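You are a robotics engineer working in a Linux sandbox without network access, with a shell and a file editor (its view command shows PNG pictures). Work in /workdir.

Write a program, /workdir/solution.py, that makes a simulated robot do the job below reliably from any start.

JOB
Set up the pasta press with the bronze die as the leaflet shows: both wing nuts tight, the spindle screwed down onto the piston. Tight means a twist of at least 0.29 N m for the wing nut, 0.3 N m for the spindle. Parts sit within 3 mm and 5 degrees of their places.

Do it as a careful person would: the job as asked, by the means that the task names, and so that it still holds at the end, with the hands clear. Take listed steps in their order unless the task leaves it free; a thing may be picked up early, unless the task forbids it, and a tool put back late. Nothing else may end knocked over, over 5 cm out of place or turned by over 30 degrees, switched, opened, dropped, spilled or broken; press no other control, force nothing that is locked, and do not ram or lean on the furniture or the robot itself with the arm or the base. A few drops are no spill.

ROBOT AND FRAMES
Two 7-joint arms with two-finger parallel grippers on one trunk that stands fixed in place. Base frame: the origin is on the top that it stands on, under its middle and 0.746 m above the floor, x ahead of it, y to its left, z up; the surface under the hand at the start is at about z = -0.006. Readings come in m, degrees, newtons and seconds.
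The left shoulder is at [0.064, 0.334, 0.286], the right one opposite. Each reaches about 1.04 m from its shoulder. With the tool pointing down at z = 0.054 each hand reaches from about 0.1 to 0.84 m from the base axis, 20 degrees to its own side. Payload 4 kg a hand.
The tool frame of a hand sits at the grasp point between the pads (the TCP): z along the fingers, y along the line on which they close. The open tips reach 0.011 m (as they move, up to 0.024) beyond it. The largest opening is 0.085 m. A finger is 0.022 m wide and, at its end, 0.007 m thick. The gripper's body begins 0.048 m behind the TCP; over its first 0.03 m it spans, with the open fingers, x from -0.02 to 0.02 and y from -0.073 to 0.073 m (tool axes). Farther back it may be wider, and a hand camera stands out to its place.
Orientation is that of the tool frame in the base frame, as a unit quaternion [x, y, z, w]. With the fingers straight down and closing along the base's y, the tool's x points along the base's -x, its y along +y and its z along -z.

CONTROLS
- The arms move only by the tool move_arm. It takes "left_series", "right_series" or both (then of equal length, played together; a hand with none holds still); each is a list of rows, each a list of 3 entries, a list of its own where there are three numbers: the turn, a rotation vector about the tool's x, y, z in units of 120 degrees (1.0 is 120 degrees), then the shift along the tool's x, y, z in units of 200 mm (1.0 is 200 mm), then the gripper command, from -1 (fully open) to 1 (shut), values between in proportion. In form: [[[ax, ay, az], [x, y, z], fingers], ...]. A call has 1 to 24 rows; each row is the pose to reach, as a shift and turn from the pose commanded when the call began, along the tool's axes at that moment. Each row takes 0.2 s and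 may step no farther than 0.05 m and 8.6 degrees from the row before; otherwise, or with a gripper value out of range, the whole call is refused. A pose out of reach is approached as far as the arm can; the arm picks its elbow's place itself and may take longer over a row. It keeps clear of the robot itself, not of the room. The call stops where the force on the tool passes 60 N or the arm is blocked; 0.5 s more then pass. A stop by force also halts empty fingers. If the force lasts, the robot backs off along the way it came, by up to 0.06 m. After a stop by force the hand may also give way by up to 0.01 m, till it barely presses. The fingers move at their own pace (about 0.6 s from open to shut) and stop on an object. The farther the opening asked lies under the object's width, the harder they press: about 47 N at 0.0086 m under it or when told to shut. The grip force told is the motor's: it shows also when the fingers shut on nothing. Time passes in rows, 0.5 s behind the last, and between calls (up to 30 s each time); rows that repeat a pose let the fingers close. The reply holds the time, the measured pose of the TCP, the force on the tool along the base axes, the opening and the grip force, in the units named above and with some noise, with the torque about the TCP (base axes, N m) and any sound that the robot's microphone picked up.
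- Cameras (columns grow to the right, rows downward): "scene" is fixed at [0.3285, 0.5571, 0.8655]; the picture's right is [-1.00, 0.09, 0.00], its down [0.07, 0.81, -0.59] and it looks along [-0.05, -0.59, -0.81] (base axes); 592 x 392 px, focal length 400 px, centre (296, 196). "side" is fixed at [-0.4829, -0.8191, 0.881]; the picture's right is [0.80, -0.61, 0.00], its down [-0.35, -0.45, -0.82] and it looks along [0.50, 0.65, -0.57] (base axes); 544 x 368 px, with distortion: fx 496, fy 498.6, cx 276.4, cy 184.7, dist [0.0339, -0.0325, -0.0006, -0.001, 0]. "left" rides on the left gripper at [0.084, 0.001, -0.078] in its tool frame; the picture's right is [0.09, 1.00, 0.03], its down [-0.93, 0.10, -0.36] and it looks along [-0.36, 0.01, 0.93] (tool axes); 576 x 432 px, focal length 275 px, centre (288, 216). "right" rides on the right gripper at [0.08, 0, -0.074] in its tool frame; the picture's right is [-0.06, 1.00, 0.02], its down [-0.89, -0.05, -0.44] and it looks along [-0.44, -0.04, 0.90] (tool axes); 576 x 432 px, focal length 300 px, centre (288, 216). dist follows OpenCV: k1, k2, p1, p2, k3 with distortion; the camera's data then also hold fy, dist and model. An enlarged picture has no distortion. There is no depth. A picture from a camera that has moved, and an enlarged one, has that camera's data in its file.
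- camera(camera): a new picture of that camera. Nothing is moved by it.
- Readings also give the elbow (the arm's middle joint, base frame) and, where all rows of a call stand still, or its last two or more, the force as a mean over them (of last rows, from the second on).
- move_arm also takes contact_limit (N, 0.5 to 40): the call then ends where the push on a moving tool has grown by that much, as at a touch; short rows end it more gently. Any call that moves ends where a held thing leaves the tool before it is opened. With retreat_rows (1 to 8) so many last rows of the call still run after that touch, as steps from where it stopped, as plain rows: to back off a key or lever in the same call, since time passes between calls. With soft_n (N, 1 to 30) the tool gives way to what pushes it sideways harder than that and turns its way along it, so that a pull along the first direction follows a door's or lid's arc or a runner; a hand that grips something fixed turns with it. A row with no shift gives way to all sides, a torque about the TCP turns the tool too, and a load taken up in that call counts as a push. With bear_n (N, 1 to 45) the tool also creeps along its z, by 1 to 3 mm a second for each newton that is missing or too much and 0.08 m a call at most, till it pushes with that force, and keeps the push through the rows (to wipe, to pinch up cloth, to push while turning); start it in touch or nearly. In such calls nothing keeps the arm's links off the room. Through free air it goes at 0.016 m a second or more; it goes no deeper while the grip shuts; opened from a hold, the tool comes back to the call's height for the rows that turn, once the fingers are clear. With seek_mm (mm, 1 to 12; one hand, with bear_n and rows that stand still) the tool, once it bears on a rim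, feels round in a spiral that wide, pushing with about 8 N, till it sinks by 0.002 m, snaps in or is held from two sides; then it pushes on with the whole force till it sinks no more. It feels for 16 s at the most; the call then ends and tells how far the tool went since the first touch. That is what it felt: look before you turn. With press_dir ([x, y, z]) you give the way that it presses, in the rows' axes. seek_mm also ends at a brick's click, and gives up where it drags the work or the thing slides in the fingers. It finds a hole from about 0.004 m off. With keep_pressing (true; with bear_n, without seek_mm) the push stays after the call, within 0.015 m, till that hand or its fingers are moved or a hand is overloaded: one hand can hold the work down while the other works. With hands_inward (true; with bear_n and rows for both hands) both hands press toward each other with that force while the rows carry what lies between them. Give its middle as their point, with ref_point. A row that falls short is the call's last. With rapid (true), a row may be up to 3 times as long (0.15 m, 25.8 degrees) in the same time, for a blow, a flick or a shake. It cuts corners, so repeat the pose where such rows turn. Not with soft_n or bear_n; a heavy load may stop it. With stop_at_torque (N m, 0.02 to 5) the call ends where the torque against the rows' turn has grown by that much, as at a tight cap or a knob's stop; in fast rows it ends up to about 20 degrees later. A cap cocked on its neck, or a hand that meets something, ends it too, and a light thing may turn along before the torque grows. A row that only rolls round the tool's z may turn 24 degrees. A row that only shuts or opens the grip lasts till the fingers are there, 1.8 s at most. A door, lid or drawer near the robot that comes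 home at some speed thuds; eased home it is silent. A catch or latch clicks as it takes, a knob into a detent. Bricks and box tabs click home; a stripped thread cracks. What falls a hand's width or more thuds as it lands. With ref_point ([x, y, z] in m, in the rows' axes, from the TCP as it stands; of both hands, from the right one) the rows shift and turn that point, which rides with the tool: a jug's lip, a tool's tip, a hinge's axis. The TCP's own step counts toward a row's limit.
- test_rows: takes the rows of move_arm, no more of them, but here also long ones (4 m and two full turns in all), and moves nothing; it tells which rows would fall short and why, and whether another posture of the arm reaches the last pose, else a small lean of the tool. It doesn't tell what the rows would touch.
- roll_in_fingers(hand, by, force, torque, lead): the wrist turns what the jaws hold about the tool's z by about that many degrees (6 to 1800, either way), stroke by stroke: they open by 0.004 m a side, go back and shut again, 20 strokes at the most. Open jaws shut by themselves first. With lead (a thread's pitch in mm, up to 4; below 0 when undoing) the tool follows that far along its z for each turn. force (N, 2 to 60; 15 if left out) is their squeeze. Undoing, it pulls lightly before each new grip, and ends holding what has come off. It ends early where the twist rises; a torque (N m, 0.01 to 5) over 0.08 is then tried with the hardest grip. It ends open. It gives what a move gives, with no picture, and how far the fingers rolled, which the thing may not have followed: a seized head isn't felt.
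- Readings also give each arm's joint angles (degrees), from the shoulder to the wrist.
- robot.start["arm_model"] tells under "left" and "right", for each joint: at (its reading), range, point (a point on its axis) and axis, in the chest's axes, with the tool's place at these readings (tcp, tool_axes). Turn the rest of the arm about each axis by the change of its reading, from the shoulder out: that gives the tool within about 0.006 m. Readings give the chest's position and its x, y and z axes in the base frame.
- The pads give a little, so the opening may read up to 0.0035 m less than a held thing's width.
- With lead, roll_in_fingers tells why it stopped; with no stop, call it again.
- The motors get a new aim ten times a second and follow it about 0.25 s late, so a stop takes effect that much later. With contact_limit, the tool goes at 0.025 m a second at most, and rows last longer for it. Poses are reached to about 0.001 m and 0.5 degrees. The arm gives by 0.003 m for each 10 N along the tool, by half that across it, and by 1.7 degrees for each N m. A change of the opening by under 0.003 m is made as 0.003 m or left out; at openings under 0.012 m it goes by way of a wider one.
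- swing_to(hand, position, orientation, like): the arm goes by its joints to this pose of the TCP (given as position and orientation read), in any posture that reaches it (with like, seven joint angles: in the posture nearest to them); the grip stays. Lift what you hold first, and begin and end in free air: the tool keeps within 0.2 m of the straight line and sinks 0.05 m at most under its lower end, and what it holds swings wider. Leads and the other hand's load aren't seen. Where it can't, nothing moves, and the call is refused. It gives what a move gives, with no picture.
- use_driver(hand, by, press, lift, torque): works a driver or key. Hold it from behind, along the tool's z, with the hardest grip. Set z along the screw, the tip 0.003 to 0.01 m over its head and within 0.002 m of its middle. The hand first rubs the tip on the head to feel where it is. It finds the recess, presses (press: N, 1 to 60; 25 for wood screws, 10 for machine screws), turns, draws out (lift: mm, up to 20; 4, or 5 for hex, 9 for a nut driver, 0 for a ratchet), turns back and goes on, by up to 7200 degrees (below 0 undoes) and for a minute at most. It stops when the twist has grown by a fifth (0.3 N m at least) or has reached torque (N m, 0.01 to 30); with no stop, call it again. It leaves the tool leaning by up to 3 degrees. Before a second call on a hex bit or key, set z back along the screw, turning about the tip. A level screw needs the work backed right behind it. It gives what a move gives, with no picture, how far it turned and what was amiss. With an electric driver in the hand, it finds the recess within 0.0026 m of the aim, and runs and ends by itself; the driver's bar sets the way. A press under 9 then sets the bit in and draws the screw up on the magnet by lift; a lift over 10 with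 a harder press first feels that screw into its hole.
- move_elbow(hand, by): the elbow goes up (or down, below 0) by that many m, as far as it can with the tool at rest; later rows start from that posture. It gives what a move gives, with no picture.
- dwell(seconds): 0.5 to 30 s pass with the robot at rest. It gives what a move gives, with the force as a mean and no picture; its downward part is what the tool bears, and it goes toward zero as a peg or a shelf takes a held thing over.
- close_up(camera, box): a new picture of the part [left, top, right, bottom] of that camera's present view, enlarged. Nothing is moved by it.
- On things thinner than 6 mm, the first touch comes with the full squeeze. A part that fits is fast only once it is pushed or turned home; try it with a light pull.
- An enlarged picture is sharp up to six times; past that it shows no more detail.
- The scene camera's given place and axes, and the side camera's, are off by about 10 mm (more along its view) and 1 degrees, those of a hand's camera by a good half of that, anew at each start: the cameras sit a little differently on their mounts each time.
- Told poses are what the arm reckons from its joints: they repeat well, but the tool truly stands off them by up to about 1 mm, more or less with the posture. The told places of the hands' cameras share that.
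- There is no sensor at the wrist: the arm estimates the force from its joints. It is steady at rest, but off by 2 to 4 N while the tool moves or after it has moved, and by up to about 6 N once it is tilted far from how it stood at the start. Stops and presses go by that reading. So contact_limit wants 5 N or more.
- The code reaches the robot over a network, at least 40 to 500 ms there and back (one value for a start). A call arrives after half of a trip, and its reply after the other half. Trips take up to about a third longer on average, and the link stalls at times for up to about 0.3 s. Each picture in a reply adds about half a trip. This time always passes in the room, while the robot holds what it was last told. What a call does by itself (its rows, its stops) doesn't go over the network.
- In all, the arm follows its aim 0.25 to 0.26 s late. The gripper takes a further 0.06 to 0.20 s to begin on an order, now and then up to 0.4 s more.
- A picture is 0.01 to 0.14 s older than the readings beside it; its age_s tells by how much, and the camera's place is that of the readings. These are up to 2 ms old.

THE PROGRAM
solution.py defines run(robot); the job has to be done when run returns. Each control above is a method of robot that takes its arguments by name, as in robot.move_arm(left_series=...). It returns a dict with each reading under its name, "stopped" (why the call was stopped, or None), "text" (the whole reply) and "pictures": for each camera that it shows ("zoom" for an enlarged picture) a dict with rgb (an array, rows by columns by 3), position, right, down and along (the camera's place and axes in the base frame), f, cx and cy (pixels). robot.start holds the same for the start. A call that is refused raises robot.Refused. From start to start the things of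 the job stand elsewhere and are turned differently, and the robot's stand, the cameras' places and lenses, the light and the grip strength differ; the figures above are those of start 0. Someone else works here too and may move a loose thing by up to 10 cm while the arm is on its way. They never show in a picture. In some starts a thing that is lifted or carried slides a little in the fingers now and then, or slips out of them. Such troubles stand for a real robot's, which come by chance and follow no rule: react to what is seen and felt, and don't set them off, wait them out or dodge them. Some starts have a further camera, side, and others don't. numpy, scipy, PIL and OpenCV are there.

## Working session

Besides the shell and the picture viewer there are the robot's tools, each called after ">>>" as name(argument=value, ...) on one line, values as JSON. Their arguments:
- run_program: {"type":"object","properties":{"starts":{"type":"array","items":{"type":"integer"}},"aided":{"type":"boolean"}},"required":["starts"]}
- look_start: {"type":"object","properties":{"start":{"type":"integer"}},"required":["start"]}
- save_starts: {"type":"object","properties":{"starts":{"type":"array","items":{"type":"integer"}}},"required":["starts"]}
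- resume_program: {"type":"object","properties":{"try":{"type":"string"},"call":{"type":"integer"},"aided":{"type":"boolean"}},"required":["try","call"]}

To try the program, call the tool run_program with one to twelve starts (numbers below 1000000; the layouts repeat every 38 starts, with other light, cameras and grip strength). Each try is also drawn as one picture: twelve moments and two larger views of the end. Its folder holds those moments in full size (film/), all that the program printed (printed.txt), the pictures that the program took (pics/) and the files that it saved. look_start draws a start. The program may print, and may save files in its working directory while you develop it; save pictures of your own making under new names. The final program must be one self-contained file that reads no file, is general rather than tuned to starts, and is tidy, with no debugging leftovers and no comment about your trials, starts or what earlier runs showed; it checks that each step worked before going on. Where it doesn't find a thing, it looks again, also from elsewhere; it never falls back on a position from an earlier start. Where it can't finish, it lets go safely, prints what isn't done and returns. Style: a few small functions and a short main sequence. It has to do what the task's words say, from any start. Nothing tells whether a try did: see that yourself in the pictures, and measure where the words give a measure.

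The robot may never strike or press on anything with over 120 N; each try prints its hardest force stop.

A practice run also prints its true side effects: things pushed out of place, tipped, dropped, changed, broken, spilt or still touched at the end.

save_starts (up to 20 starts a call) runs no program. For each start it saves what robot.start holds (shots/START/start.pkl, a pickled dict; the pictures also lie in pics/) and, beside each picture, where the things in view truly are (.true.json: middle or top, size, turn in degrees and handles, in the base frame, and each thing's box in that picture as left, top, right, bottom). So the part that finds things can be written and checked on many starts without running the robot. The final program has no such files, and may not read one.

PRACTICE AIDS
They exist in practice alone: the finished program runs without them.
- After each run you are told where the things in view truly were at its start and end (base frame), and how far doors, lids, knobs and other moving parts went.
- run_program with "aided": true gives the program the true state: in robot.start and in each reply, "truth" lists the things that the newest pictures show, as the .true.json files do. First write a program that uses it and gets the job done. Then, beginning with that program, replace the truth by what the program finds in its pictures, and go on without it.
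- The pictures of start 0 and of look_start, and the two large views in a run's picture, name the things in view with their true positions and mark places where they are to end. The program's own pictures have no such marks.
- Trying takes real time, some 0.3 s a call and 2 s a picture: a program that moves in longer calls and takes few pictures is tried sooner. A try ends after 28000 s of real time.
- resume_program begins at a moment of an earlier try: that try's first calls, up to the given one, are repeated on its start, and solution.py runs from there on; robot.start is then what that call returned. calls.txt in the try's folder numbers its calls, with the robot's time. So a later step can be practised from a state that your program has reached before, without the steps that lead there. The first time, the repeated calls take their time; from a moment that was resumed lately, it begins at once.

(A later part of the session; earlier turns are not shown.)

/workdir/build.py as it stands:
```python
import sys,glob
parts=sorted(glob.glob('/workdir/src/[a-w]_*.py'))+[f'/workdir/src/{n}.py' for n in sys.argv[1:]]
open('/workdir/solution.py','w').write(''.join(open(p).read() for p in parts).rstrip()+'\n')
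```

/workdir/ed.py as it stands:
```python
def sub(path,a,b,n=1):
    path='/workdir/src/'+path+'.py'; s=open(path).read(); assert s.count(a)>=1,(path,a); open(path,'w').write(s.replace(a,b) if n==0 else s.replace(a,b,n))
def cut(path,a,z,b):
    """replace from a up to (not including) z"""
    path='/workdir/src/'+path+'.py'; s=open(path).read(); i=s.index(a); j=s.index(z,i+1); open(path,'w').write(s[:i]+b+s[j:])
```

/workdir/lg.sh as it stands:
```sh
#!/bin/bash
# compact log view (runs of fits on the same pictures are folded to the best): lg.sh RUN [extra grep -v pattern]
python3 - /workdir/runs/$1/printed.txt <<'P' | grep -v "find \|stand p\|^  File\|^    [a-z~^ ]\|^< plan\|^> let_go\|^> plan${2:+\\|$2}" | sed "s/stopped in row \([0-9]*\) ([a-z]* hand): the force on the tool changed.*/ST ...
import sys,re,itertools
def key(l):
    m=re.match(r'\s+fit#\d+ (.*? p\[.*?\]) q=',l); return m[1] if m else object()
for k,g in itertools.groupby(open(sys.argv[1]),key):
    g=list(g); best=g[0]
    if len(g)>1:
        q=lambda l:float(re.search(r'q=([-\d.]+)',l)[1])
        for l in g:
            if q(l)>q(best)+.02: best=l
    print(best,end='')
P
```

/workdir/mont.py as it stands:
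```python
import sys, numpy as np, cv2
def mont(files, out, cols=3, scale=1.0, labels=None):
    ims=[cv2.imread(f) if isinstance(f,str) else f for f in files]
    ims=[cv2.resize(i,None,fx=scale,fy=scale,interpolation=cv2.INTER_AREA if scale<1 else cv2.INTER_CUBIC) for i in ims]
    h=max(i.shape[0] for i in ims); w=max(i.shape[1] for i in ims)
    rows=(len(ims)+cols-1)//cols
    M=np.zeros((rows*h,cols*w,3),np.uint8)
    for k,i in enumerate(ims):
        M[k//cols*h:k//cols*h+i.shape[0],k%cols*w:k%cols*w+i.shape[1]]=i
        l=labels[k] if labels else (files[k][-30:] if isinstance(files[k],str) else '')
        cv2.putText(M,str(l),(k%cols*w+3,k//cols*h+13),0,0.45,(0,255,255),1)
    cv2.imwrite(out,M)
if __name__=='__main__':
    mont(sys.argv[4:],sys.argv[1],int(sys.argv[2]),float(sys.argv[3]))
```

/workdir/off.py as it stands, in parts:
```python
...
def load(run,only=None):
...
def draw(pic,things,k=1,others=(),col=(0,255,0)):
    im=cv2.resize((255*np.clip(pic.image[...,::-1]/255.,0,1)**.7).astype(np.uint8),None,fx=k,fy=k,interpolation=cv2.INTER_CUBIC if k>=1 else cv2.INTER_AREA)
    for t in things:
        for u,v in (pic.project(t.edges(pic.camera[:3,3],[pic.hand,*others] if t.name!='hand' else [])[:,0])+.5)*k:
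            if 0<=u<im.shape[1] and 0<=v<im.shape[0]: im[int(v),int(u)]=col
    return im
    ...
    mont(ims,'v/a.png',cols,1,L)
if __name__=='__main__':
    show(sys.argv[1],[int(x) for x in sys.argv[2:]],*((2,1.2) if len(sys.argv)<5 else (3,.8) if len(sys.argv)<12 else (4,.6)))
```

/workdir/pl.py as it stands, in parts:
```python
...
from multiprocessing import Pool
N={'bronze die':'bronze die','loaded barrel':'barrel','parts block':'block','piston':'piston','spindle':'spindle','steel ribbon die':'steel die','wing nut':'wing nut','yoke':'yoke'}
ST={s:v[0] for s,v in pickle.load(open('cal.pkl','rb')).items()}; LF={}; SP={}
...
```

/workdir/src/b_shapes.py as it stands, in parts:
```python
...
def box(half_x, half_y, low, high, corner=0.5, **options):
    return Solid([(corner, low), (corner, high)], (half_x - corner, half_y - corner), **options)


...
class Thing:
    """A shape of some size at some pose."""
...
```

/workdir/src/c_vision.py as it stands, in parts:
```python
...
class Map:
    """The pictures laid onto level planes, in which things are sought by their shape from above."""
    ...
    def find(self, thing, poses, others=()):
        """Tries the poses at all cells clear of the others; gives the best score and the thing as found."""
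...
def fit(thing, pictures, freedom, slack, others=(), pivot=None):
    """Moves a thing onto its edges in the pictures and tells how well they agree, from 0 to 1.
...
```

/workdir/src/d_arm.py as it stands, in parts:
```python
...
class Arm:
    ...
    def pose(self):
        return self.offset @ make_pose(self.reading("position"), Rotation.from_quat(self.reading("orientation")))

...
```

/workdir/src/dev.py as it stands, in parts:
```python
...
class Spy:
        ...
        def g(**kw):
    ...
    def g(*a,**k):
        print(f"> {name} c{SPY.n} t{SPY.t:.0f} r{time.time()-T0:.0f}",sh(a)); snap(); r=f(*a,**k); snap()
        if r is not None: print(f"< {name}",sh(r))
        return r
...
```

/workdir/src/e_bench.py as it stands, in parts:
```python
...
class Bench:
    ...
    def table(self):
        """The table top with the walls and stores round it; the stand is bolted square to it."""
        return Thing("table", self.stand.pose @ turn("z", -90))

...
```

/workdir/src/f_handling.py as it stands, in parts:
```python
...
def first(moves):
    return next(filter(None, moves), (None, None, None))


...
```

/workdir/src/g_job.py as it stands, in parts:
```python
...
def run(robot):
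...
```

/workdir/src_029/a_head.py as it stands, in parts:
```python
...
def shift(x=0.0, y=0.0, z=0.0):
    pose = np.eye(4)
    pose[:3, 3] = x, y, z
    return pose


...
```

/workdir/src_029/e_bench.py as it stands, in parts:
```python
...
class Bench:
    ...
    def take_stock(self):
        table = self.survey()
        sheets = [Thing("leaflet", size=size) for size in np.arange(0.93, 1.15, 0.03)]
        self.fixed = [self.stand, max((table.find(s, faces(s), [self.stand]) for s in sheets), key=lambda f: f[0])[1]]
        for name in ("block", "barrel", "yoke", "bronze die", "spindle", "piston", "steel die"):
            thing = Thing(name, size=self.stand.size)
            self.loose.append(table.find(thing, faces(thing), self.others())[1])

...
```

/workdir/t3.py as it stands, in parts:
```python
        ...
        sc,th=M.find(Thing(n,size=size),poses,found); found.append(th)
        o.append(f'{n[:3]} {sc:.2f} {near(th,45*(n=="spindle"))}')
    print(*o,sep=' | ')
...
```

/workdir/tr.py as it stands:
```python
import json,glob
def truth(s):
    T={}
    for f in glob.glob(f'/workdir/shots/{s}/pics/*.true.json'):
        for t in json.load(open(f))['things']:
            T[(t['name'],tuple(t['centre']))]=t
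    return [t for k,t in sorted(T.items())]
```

```bash
cd /workdir; cat > /tmp/m.py <<'E'
import sys; sys.path.insert(0,'/workdir')
from off import *
arms,P=load('041_start41',[58,59])
f=load.fits[71]; ims=[]
for k in (58,59):
    ims.append(draw(P[k],[],1.1)); ims.append(draw(P[k],[Thing(*f['out'])],1.1,[Thing(*o) for o in f['others']]))
arms,P=load('041_start39',[0,1])
f=load.fits[0]
for k in (0,1): ims.append(draw(P[k],[Thing(*f['thing'])],1.1))
mont(ims,'v/a.png',2,1,[str(i) for i in range(6)])
E
python3 /tmp/m.py; grep "fit#\(69\|7[0-9]\) " runs/041_start41/printed.txt; grep -h "^BUILT piston" runs/0[34]*/printed.txt
```

```text
   fit#69 piston p[56] q=0.81 [229.0 72.3 121.5 yaw -62.4 tilt 0.3] moved [ 1.5 -2.2  0.2] s=0.937
   fit#70 stand p[57] q=0.82 [228.9 72.5 -6.7 yaw 87.5 tilt 0.0] moved [ 0.  -0.1  0. ] s=0.937
   fit#71 piston p[58, 59] q=0.84 [228.2 72.4 96.8 yaw -62.5 tilt 4.7] moved [-0.7 -0.2  2.3] s=0.937
   fit#72 piston p[58, 59] q=0.84 [228.1 72.4 96.8 yaw -62.7 tilt 4.6] moved [ 0.7 -0.2  2.2] s=0.937
   fit#73 piston p[58, 59] q=0.83 [228.3 72.4 96.8 yaw -62.4 tilt 4.8] moved [-2.1 -0.2  2.2] s=0.937
   fit#74 piston p[60, 61] q=0.14 [312.6 73.8 -6.9 yaw 0.0 tilt 0.0] moved [ 2.8  2.6 -0.2] s=0.937
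   fit#75 piston p[62] q=0.08 [313.2 72.8 -6.7 yaw 0.0 tilt 0.0] moved [3.3 1.6 0. ] s=0.937
   fit#76 piston p[60, 61] q=0.82 [227.5 73.1 96.7 yaw -62.5 tilt 3.6] moved [-0.7  0.7 -0.1] s=0.937
   fit#77 piston p[60, 61] q=0.82 [227.3 72.9 96.9 yaw -62.4 tilt 3.6] moved [0.5 0.6 0.1] s=0.937
   fit#78 piston p[60, 61] q=0.81 [227.7 73.4 96.5 yaw -62.6 tilt 3.6] moved [-1.9  1.1 -0.4] s=0.937
   fit#79 yoke p[63] q=0.93 [57.2 -134.0 -6.5 yaw 164.2 tilt 0.0] moved [0.3 1.5 0.2] s=0.937
BUILT piston [  1.1  -0.  109. ] 0.3
BUILT piston [ -0.5   0.9 108.2] 0.2
BUILT piston [  0.5   0.1 108.4] 0.4
BUILT piston [ -1.1   0.4 108.7] 0.1
BUILT piston [  0.3   1.5 108.2] 0.2
BUILT piston [ -0.8  -0.6 108.6] 0.2
BUILT piston [ -0.9  -0.6 108. ] 0.3
BUILT piston [  0.1   1.4 108.1] 0.6
BUILT piston [  0.8   0.3 110.3] 0.1
BUILT piston [ -1.3  -0.4 108.5] 1.2
BUILT piston [  0.4  -0.5 108.3] 0.5
BUILT piston [ -0.4  -0.  108.2] 1.4
BUILT piston [  0.2  -0.  108. ] 0.3
BUILT piston [  0.6  -1.3 108.7] 0.5
BUILT piston [ -1.2  -0.2 108. ] 0.2
BUILT piston [ -1.1  -0.9 108.4] 0.0
BUILT piston [  1.3  -0.8 108.3] 0.4
BUILT piston [ -1.2  -0.6 108.3] 0.3
BUILT piston [  0.6  -0.6 108.1] 0.1
BUILT piston [  0.2  -0.5 108.2] 0.3
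BUILT piston [ -0.7  -0.2 108. ] 0.2
BUILT piston [  0.6   1.5 110.4] 3.6
```

View /workdir/v/a.png

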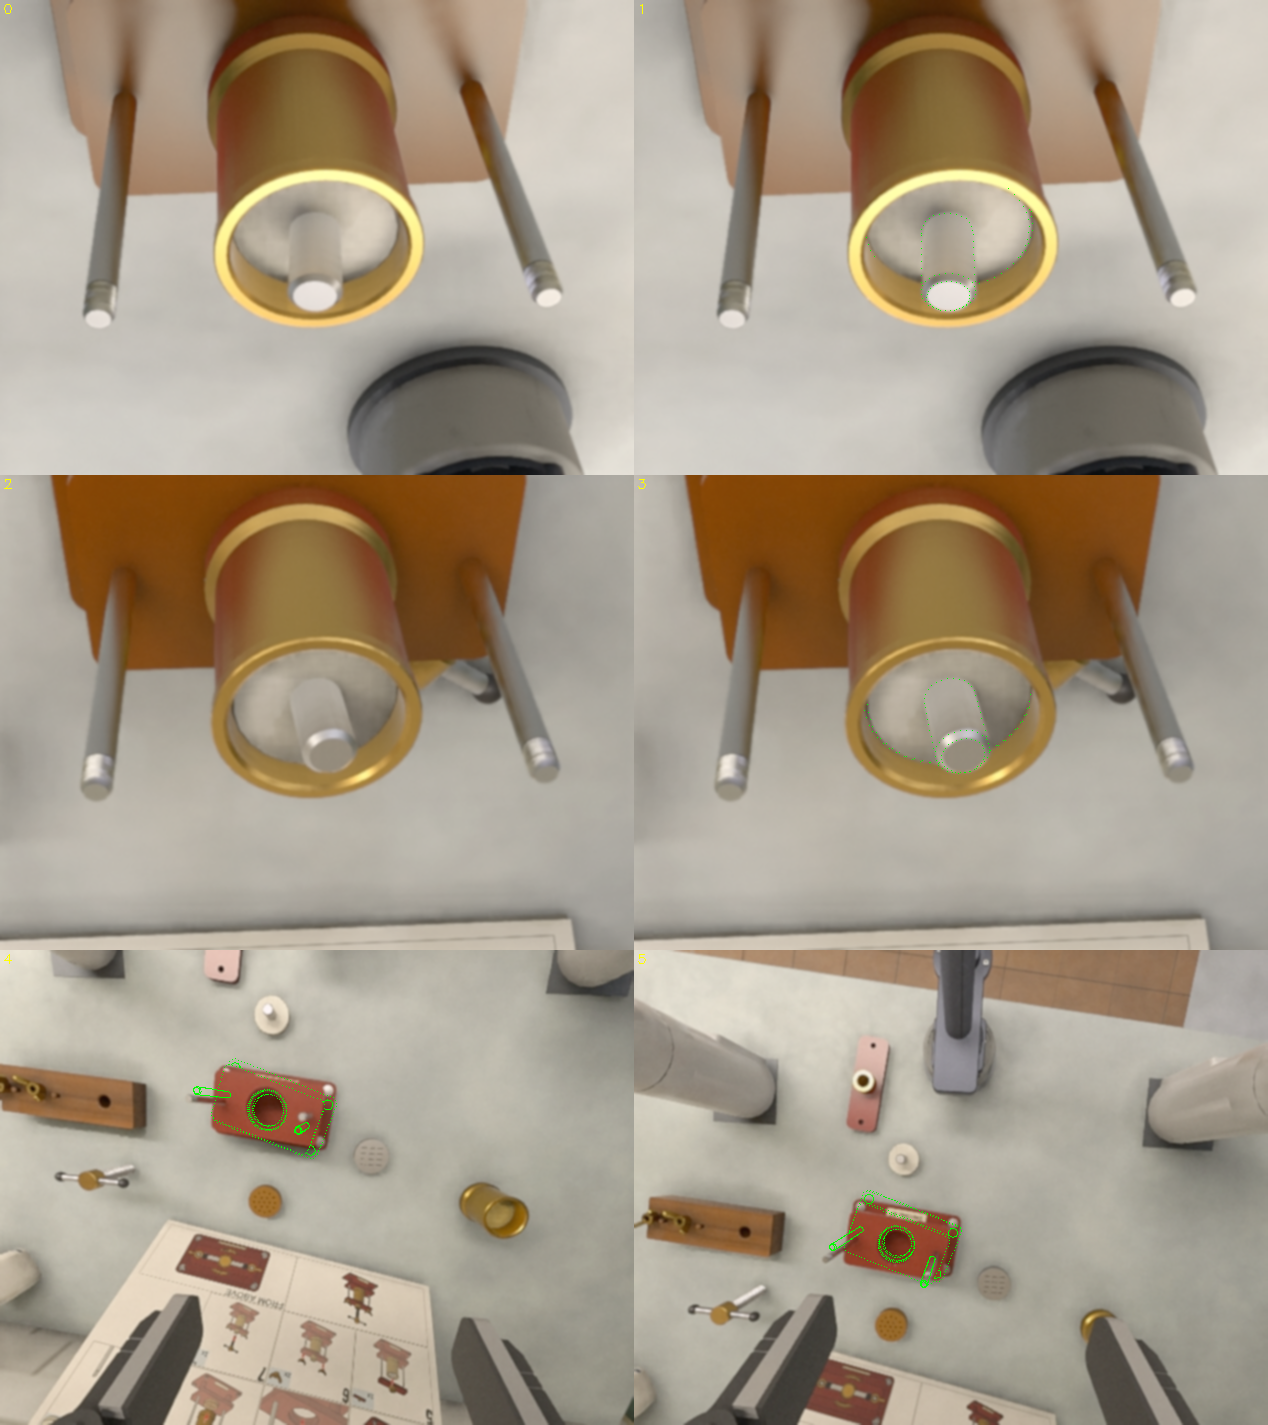

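```bash
cd /workdir; grep -n "def take_stock" -A12 src/e_bench.py; for r in runs/040* runs/041_start39; do echo == $r; ./lg.sh $(basename $r) | awk '/install.*piston/{p=1} /install.*yoke/{p=0} p' | grep "> seat\|bear_n\|STOP" | cut -c1-130; done
```

```text
157:    def take_stock(self):
158-        """Finds the leaflet, which leans behind the stand, and then the other things, the plainest first."""
159-        table = self.survey()
160-        sheets = [Thing("leaflet", size=size) for size in np.arange(0.93, 1.18, 0.03)]
161-        foreground = Thing("foreground", self.table.pose, solids=[box(400, 900, 0, 1, at=(-290, 0, 0))])
162-        self.fixed = [self.stand, max((table.find(s, faces(s), [foreground]) for s in sheets), key=lambda f: f[0])[1]]
163-        things = [Thing(name, size=self.stand.size) for name in ("block", "barrel", "yoke", "bronze die", "spindle", "piston", "steel die")]
164-        for thing in sorted(things, key=lambda thing: -table.find(thing, faces(thing), self.fixed)[0]):
165-            self.loose.append(table.find(thing, faces(thing), self.others())[1])
166-
167-    def named(self, name):
168-        return [thing for thing in self.loose if thing.name == name]
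169-
== runs/040_start0
> seat c252 t380 r315 [253.2 61.7 96.7 y-20.8 t0.0]
 c260 t395 l cl [252.7 61.1 140.2 y-50.8 t179.9] F[1.0, -0.4, 0.4] T[-0.04, 0.26, 0.15] w13.2 g37.2 STOP24
== runs/040_start1
== runs/040_start13
> seat c216 t285 r252 [297.0 -7.0 92.9 y-0.3 t0.0]
 c224 t295 l cl [297.0 -8.1 154.8 y-60.6 t179.7] F[0.3, -0.4, 1.0] T[-0.22, 0.16, 0.08] w13.2 g51.3 STOP11
 c225 t301 l {'bear_n': 44} [297.4 -8.6 136.7 y-60.7 t179.7] F[-5.2, 7.9, 42.4] T[0.21, 0.28, 0.11] w13.2 g51.7 
 c226 t302 l {'bear_n': 6} [297.5 -8.3 136.7 y-60.7 t179.7] F[0.0, 0.4, 6.5] T[-0.1, 0.08, 0.08] w13.2 g51.7 
== runs/040_start14
> seat c217 t325 r284 [239.3 16.7 101.3 y-25.2 t0.0]
 c225 t339 r cl [239.8 17.7 146.4 y64.7 t179.5] F[-0.7, 0.1, 1.4] T[0.01, -0.13, 0.1] w13.3 g60.3 STOP24
== runs/040_start15
== runs/040_start2
> seat c220 t282 r255 [298.0 14.5 98.7 y-26.5 t0.0]
 c228 t292 l cl [297.9 14.9 165.6 y-56.5 t179.5] F[-2.1, -0.4, 2.0] T[0.02, -0.22, 0.25] w14.0 g55.9 STOP9
 c229 t297 l {'bear_n': 44} [298.4 14.6 144.1 y-56.5 t179.3] F[-5.8, 9.4, 43.9] T[0.16, 0.11, 0.28] w14.0 g56.6 
 c230 t299 l {'bear_n': 6} [298.2 14.3 144.1 y-56.5 t179.3] F[-1.3, -0.3, 6.0] T[0.02, -0.27, 0.2] w14.0 g56.2 
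== runs/040_start4
> seat c219 t304 r269 [280.6 98.5 105.7 y27.2 t0.0]
 c228 t317 r cl [281.4 99.7 163.7 y56.9 t179.2] F[-1.4, 1.8, 3.2] T[-0.11, 0.01, 0.29] w14.0 g26.5 STOP15
 c229 t322 r {'bear_n': 44} [282.8 101.5 141.7 y56.8 t178.8] F[-4.0, -9.3, 43.6] T[-0.37, 0.52, 0.16] w14.0 g26.4 
 c230 t324 r {'bear_n': 6} [282.3 100.5 142.0 y56.9 t179.0] F[-0.6, 1.4, 5.8] T[0.13, 0.27, 0.16] w14.0 g26.3 
== runs/040_start6
 c243 t307 l cl [391.8 52.5 44.8 y59.8 t170.5] F[-0.5, 1.4, 2.2] T[-0.1, -0.2, -0.03] w14.1 g27.1 STOP9
> seat c257 t325 r289 [237.4 76.0 110.0 y32.9 t0.0]
 c265 t334 l cl [237.1 76.4 173.6 y-57.5 t179.6] F[-0.4, 2.1, 0.5] T[-0.37, -0.21, 0.07] w14.4 g29.6 STOP11
 c266 t340 l {'bear_n': 44} [238.3 75.2 146.4 y-57.5 t179.4] F[-4.7, 6.0, 42.0] T[0.14, -0.07, 0.21] w14.4 g29.4 
 c267 t342 l {'bear_n': 6} [238.3 75.2 146.4 y-57.5 t179.5] F[-0.8, -1.5, 6.2] T[-0.07, -0.26, 0.2] w14.4 g29.3 
== runs/041_start39
> seat c263 t337 r356 [277.9 -70.0 109.4 y9.0 t0.0]
 c272 t350 l cl [277.8 -70.4 154.3 y-65.8 t179.4] F[-1.8, -0.2, -0.2] T[0.3, -0.2, 0.04] w13.9 g49.3 STOP3
```

```bash
cd /workdir; cat > slips.py <<'E'
import glob,re,sys,numpy as np
for f in sorted(sum((glob.glob(f'runs/{p}*/printed.txt') for p in sys.argv[1:]),[])):
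    L=open(f).read().splitlines(); st=None; part=None; t0=0; picks=0; out=[]; p0=None; fn=''
    for l in L:
        if m:=re.search(r'fit#\d+ stand .*?q=\S+ \[(\S+) (\S+)',l): st=np.array([float(m[1]),float(m[2])])
        if m:=re.match(r'> pick c\d+ t(\d+) r\d+\s+(.*?)\[(\S+) (\S+)',l): part=m[2]; picks+=1; p0=np.array([float(m[3]),float(m[4])])
        if m:=re.match(r'> (\w+)',l): fn=m[1]
        if fn=='pick' and (m:=re.match(r"\s+c\d+ t(\d+) . \{'contact_limit': 8",l)): t0=int(m[1])
        if 'left the tool' in l and (m:=re.match(r'\s+c(\d+) t(\d+) . \{.*?\} \[(\S+) (\S+) (\S+)',l)):
            p=np.array([float(m[3]),float(m[4])])
            out.append(f"{part[:6]} dt{int(m[2])-t0} d{np.linalg.norm(p-st):.0f} m{np.linalg.norm(p-p0):.0f} z{float(m[5]):.0f}")
    print(f.split('/')[1],picks,' | '.join(out))
E
python3 slips.py 028 029 030 031 032 040 041
```

```text
028_start0 8 
028_start1 9 bronze dt4 d129 m35 z180
028_start3 1 
028_start4 0 
028_start5 9 spindl dt3 d0 m2 z290
028_start6 4 
029_start0 12 barrel dt7 d288 m1 z232 | barrel dt4 d289 m1 z107 | wing n dt10 d94 m252 z211
029_start1 11 yoke dt3 d241 m1 z76 | wing n dt12 d216 m560 z150
029_start10 11 piston dt7 d91 m179 z189
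029_start11 0 
029_start12 9 
029_start3 0 
029_start4 10 piston dt3 d230 m4 z83 | yoke dt3 d307 m1 z63
029_start5 8 
029_start6 8 
029_start7 12 barrel dt2 d296 m5 z108
029_start8 10 
029_start9 7 Traceback (most recent call last):
  File "/workdir/slips.py", line 11, in <module>
    out.append(f"{part[:6]} dt{int(m[2])-t0} d{np.linalg.norm(p-st):.0f} m{np.linalg.norm(p-p0):.0f} z{float(m[5]):.0f}")
                                                              ~^~~
TypeError: unsupported operand type(s) for -: 'float' and 'NoneType'
```

```bash
cd /workdir; python3 slips.py 031 032 040 041
```

```text
031_start11 11 
031_start12 12 yoke dt3 d188 m2 z57
031_start13 7 
031_start3 11 
031_start5 8 
031_start9 9 
032_start12 9 
032_start13 3 
032_start14 2 barrel dt6 d60 m70 z181
032_start15 8 spindl dt10 d97 m313 z238
032_start16 10 
032_start17 9 yoke dt7 d295 m4 z205
032_start18 10 
032_start19 11 
040_start0 14 barrel dt3 d288 m2 z107 | yoke dt8 d132 m78 z183
040_start1 26 bronze dt2 d225 m1 z64 | bronze dt3 d226 m2 z66 | bronze dt3 d224 m1 z67 | bronze dt3 d226 m2 z66
040_start13 9 
040_start14 10 
040_start15 0 
040_start2 9 
040_start4 7 
040_start6 9 
041_start39 9 
041_start41 12 bronze dt5 d175 m1 z165
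041_start43 3 
041_start45 4 
041_start46 11 barrel dt3 d202 m0 z116
041_start47 9 
041_start48 9 barrel dt8 d301 m278 z112
041_start53 13 barrel dt6 d323 m1 z199 | barrel dt3 d306 m1 z111 | barrel dt6 d205 m76 z240
```

```bash
cd /workdir; cat > /tmp/q.py <<'E'
import glob,re,collections
R=collections.defaultdict(list)
for f in sorted(glob.glob('runs/03[1-9]*/printed.txt')+glob.glob('runs/04*/printed.txt')):
    best={}; act=False
    for l in open(f):
        if l.startswith('   find'): act=True
        elif l.startswith('>'): act=False
        elif act and (m:=re.match(r'\s+fit#\d+ (.*?) p(\[\d+, \d+\]) q=(\S+) .*tilt (\S+)\]',l)):
            k=m[1],m[2]; best[k]=max(best.get(k,(0,0)),(float(m[3]),float(m[4])))
    for (n,p),(q,t) in best.items():
        if q>.5: R[n+('*' if n=='piston' and '041' in f else '')+(' lying' if t>20 else '')].append(q)
for k,v in R.items(): print(k,sorted(v))
E
python3 /tmp/q.py
```

```text
wing nut [0.63, 0.67, 0.71, 0.71, 0.71, 0.71, 0.72, 0.72, 0.72, 0.73, 0.73, 0.73, 0.74, 0.74, 0.74, 0.74, 0.75, 0.75, 0.75, 0.77, 0.77, 0.77, 0.77, 0.77, 0.78, 0.78, 0.79, 0.79, 0.79, 0.79, 0.79, 0.8, 0.8, 0.8, 0.8, 0.8, 0.81, 0.81, 0.81, 0.81, 0.81, 0.82, 0.82]
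bronze die [0.75, 0.94, 0.95, 0.96, 0.96, 0.97, 0.97, 0.97, 0.97, 0.97, 0.98]
barrel [0.84, 0.86, 0.87, 0.87, 0.88, 0.9, 0.9, 0.91, 0.91, 0.91, 0.92, 0.92, 0.93]
yoke [0.86, 0.9, 0.9, 0.9, 0.9, 0.9, 0.91, 0.91, 0.92, 0.92]
piston [0.53, 0.57, 0.61, 0.62, 0.73, 0.74, 0.76, 0.78, 0.78, 0.79, 0.81, 0.81, 0.84, 0.85, 0.85, 0.85, 0.86, 0.87, 0.87, 0.88, 0.88, 0.89, 0.89, 0.89, 0.89, 0.9, 0.9, 0.9]
spindle lying [0.57, 0.6, 0.6, 0.61, 0.61, 0.64, 0.64, 0.65, 0.65]
wing nut lying [0.51, 0.54, 0.54, 0.57, 0.65, 0.66, 0.67, 0.68, 0.69, 0.69, 0.75, 0.76]
yoke lying [0.76, 0.78, 0.78, 0.82, 0.82]
barrel lying [0.61, 0.63, 0.66, 0.69, 0.7, 0.72, 0.73, 0.73]
piston* [0.51, 0.52, 0.53, 0.53, 0.53, 0.54, 0.54, 0.55, 0.55, 0.56, 0.57, 0.57, 0.57, 0.57, 0.57, 0.57, 0.58, 0.58, 0.58, 0.58, 0.58, 0.58, 0.58, 0.59, 0.59, 0.59, 0.59, 0.59, 0.6, 0.6, 0.6, 0.6, 0.61, 0.62, 0.62, 0.63, 0.82]
```

```bash
cd /workdir; python3 - <<'E'
from ed import *
cut('e_bench','''        things = [Thing(name, size=self.stand.size)''','''            self.loose.append(table.find(thing''','''        for name in ("block", "barrel", "yoke", "bronze die", "spindle", "piston", "steel die"):
            thing = Thing(name, size=self.stand.size)
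''')
sub('e_bench','and then the other things, the plainest first.','and then the things round it.')
E
python3 build.py dev
cat > /tmp/p.py <<'E'
import sys; sys.path.insert(0,'/workdir')
from off import *
import multiprocessing as mp, os
def one(run):
    o=9 if run=='041_start39' else 0
    arms,P=load(run,range(16+o,24+o))
    S=load.D['snap']; s=S[min(S)]; stand=Thing(*s['fixed'][0]); pics=P[16+o:24+o]
    for a,r in zip(('left','right'),s['arms']): arms[a].camera_error=r[0]
    T=truth(int(run.split('start')[1])%38); out=run
    for n in ('piston','steel ribbon die'):
        c=[x['centre'] for x in T if x['name']==n]
        if not c: continue
        mid=np.r_[c[0][:2],stand.pose[2,3]]
        for cell in (.002,.001):
            sc,t=Map(pics,mid,(.13,.13),cell).find(Thing('piston',size=stand.size),[(shift(),[0])],[Thing('x',shift(*mid),solids=[box(200,200,0,1,at=(215*a,215*b,0))]) for a,b in((1,0),(-1,0),(0,1),(0,-1))])
            out+=f" {sc:.2f}"
        out+=f" q{fit(t,pics,[.004,.004,.001],.003):.2f} |"
    return out
if __name__=='__main__':
    for r in mp.Pool(2,maxtasksperchild=1).imap(one,[os.path.basename(x) for x in sys.argv[1:]]): print(r,flush=True)
E
export OMP_NUM_THREADS=1; time python3 /tmp/p.py runs/040* runs/041* runs/031_start{11,9}
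```

```text
040_start0 0.70 0.68 q0.75 | 0.45 0.37 q0.41 |
040_start1 0.72 0.73 q0.81 | 0.42 0.35 q0.35 |
040_start13 0.56 0.56 q0.56 | 0.48 0.42 q0.44 |
040_start14 0.72 0.74 q0.77 | 0.42 0.37 q0.33 |
040_start15 0.67 0.61 q0.61 | 0.45 0.36 q0.40 |
040_start2 0.63 0.64 q0.68 | 0.45 0.42 q0.46 |
040_start4 0.74 0.74 q0.79 | 0.40 0.32 q0.35 |
040_start6 0.68 0.67 q0.64 | 0.40 0.33 q0.32 |
041_start39 0.62 0.58 q0.62 | 0.44 0.36 q0.37 |
041_start41 0.57 0.53 q0.60 | 0.44 0.35 q0.42 |
041_start43 0.64 0.64 q0.61 | 0.38 0.32 q0.38 |
041_start45 0.56 0.57 q0.55 | 0.39 0.33 q0.38 |
041_start46 0.74 0.73 q0.79 | 0.46 0.40 q0.40 |
041_start47 0.64 0.62 q0.71 | 0.39 0.31 q0.33 |
041_start48 0.66 0.62 q0.70 | 0.41 0.34 q0.43 |
041_start53 0.64 0.60 q0.51 | 0.36 0.31 q0.34 |
031_start11 0.59 0.57 q0.67 | 0.35 0.30 q0.32 |
031_start9 0.72 0.71 q0.76 | 0.47 0.38 q0.50 |
real	0m16.177s
user	0m29.213s
sys	0m1.920s
```

```bash
cd /workdir; python3 - <<'E'
from tr import truth
import numpy as np
for s in range(20):
    T=truth(s)+truth(s+38); g=lambda n:[t for t in T if t['name']==n]
    b=g('parts block')[0]; 
    yaw=[v for k,v in b.items() if 'turn' in k or 'yaw' in k][0]
    c,sn=np.cos(np.radians(yaw)),np.sin(np.radians(yaw)); R=np.array([[c,sn,0],[-sn,c,0],[0,0,1]])
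    rel=lambda t:(R@(np.array(t['centre'])-b['centre'])*1e3).round().astype(int)
    print(s,'sp',*[rel(t) for t in g('spindle')],'nuts',*[rel(t) for t in g('wing nut')],'z',[int(rel(g(n)[k])[2]) for n in('piston','yoke','loaded barrel','bronze die') for k in (0,-1) if g(n)])
E
```

```text
0 sp [ 100 -101  -10] [  99 -103  -10] nuts [ 72 -21  23] [27 -4 23] [ 72 -21  23] [27 -4 23] z [-3, -3, -6, -6, 16, 16, -13, -13]
1 sp [-70 101  24] [-70 102  24] nuts [85 -3 25] [35 -6 25] [85 -3 25] [34 -5 25] z [-3, -3, -6, -6, 17, 17, -14, -14]
2 sp [-135 -128  -10] [-135 -131  -10] nuts [24 -7 24] [ 89 -14  24] [24 -7 24] [ 89 -14  24] z [-3, -3, -6, -6, 17, 17, -14, -14]
3 sp [-255  -33   -9] [-255  -34   -9] nuts [ 72 -11  23] [-8 -3 23] [ 72 -11  23] [-8 -3 23] z [-3, -3, -6, -6, 16, 16, -13, -13]
4 sp [-114  -11   24] [-114  -11   24] nuts [10  0 25] [ 69 -17  25] [10  0 25] [ 69 -17  25] z [-3, -3, -6, -6, 17, 17, -14, -14]
5 sp [  55 -219  -10] [  53 -219  -10] nuts [ 15 -20  24] [ 70 -18  24] [ 15 -20  24] [ 70 -18  24] z [-3, -3, -6, -6, 16, 16, -14, -14]
6 sp [ 63 -77  25] [ 63 -77  25] nuts [ 52 -20  25] [  4 -14  25] [ 52 -20  25] [  4 -14  25] z [-3, -3, -6, -6, 18, 18, -14, -14]
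7 sp [-237   63  -10] [-236   67  -10] nuts [51  1 23] [ 2  9 23] [51  1 23] [ 2  9 23] z [-3, -3, -6, -6, 16, 16, -13, -13]
8 sp [-344  208  -11] [-343  208  -11] nuts [ 21 -14  25] [ 75 -13  25] [ 21 -14  25] [ 75 -13  25] z [-4, -4, -7, -7, 17, 17, -15, -15]
9 sp [ 108 -117   -9] [ 107 -114   -9] nuts [ 65 -20  23] [ 25 -22  23] [ 65 -20  23] [ 25 -22  23] z [-3, -3, -5, -5, 16, 16, -13, -13]
10 sp [  33 -176   -9] [  34 -175   -9] nuts [ 4 15 24] [78  7 24] [ 4 15 24] [78  7 24] z [-3, -3, -5, -5, 17, 17, -13, -13]
11 sp [ -31 -247  -10] [ -29 -250  -10] nuts [-14   0  24] [52 13 24] [-14   0  24] [52 13 24] z [-3, -3, -6, -6, 17, 17, -14, -14]
12 sp [-29 194  -9] [-30 194  -9] nuts [76 -8 23] [ 9 20 23] [76 -8 23] [ 9 20 23] z [-2, -2, -5, -5, 16, 16, -13, -13]
13 sp [ -24 -156  -10] [ -24 -158  -10] nuts [ 76 -18  23] [  7 -17  23] [ 76 -18  23] [  7 -17  23] z [-3, -3, -6, -6, 16, 16, -13, -13]
14 sp [-293 -131   -9] [-296 -133   -9] nuts [77  5 23] [-5  3 23] [77  5 23] [-5  3 23] z [-3, -3, -5, -5, 16, 16, -13, -13]
15 sp [ -28 -129  -10] [ -31 -125  -10] nuts [ 10 -21  23] [45 15 23] [ 10 -21  23] [45 16 23] z [-3, -3, -6, -6, 16, 16, -14, -14]
16 sp [ -64 -204  -10] [ -69 -207  -10] nuts [40 -6 23] [ 5 19 23] [40 -6 23] [ 5 19 23] z [-3, -3, -6, -6, 16, 16, -14, -14]
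17 sp [ 47 147 -10] [ 42 145 -10] nuts [-12  -5  25] [62 16 25] [-12  -5  25] [62 16 25] z [-3, -3, -6, -6, 17, 17, -14, -14]
18 sp [-174  157   -9] [-172  160   -9] nuts [  4 -13  23] [67 19 23] [  4 -13  23] [67 19 23] z [-3, -3, -6, -6, 16, 16, -13, -13]
19 sp [-347 -281  -10] [-350 -277  -10] nuts [ 85 -14  23] [  2 -10  23] [ 85 -14  23] [  2 -10  23] z [-3, -3, -6, -6, 16, 16, -13, -13]
```

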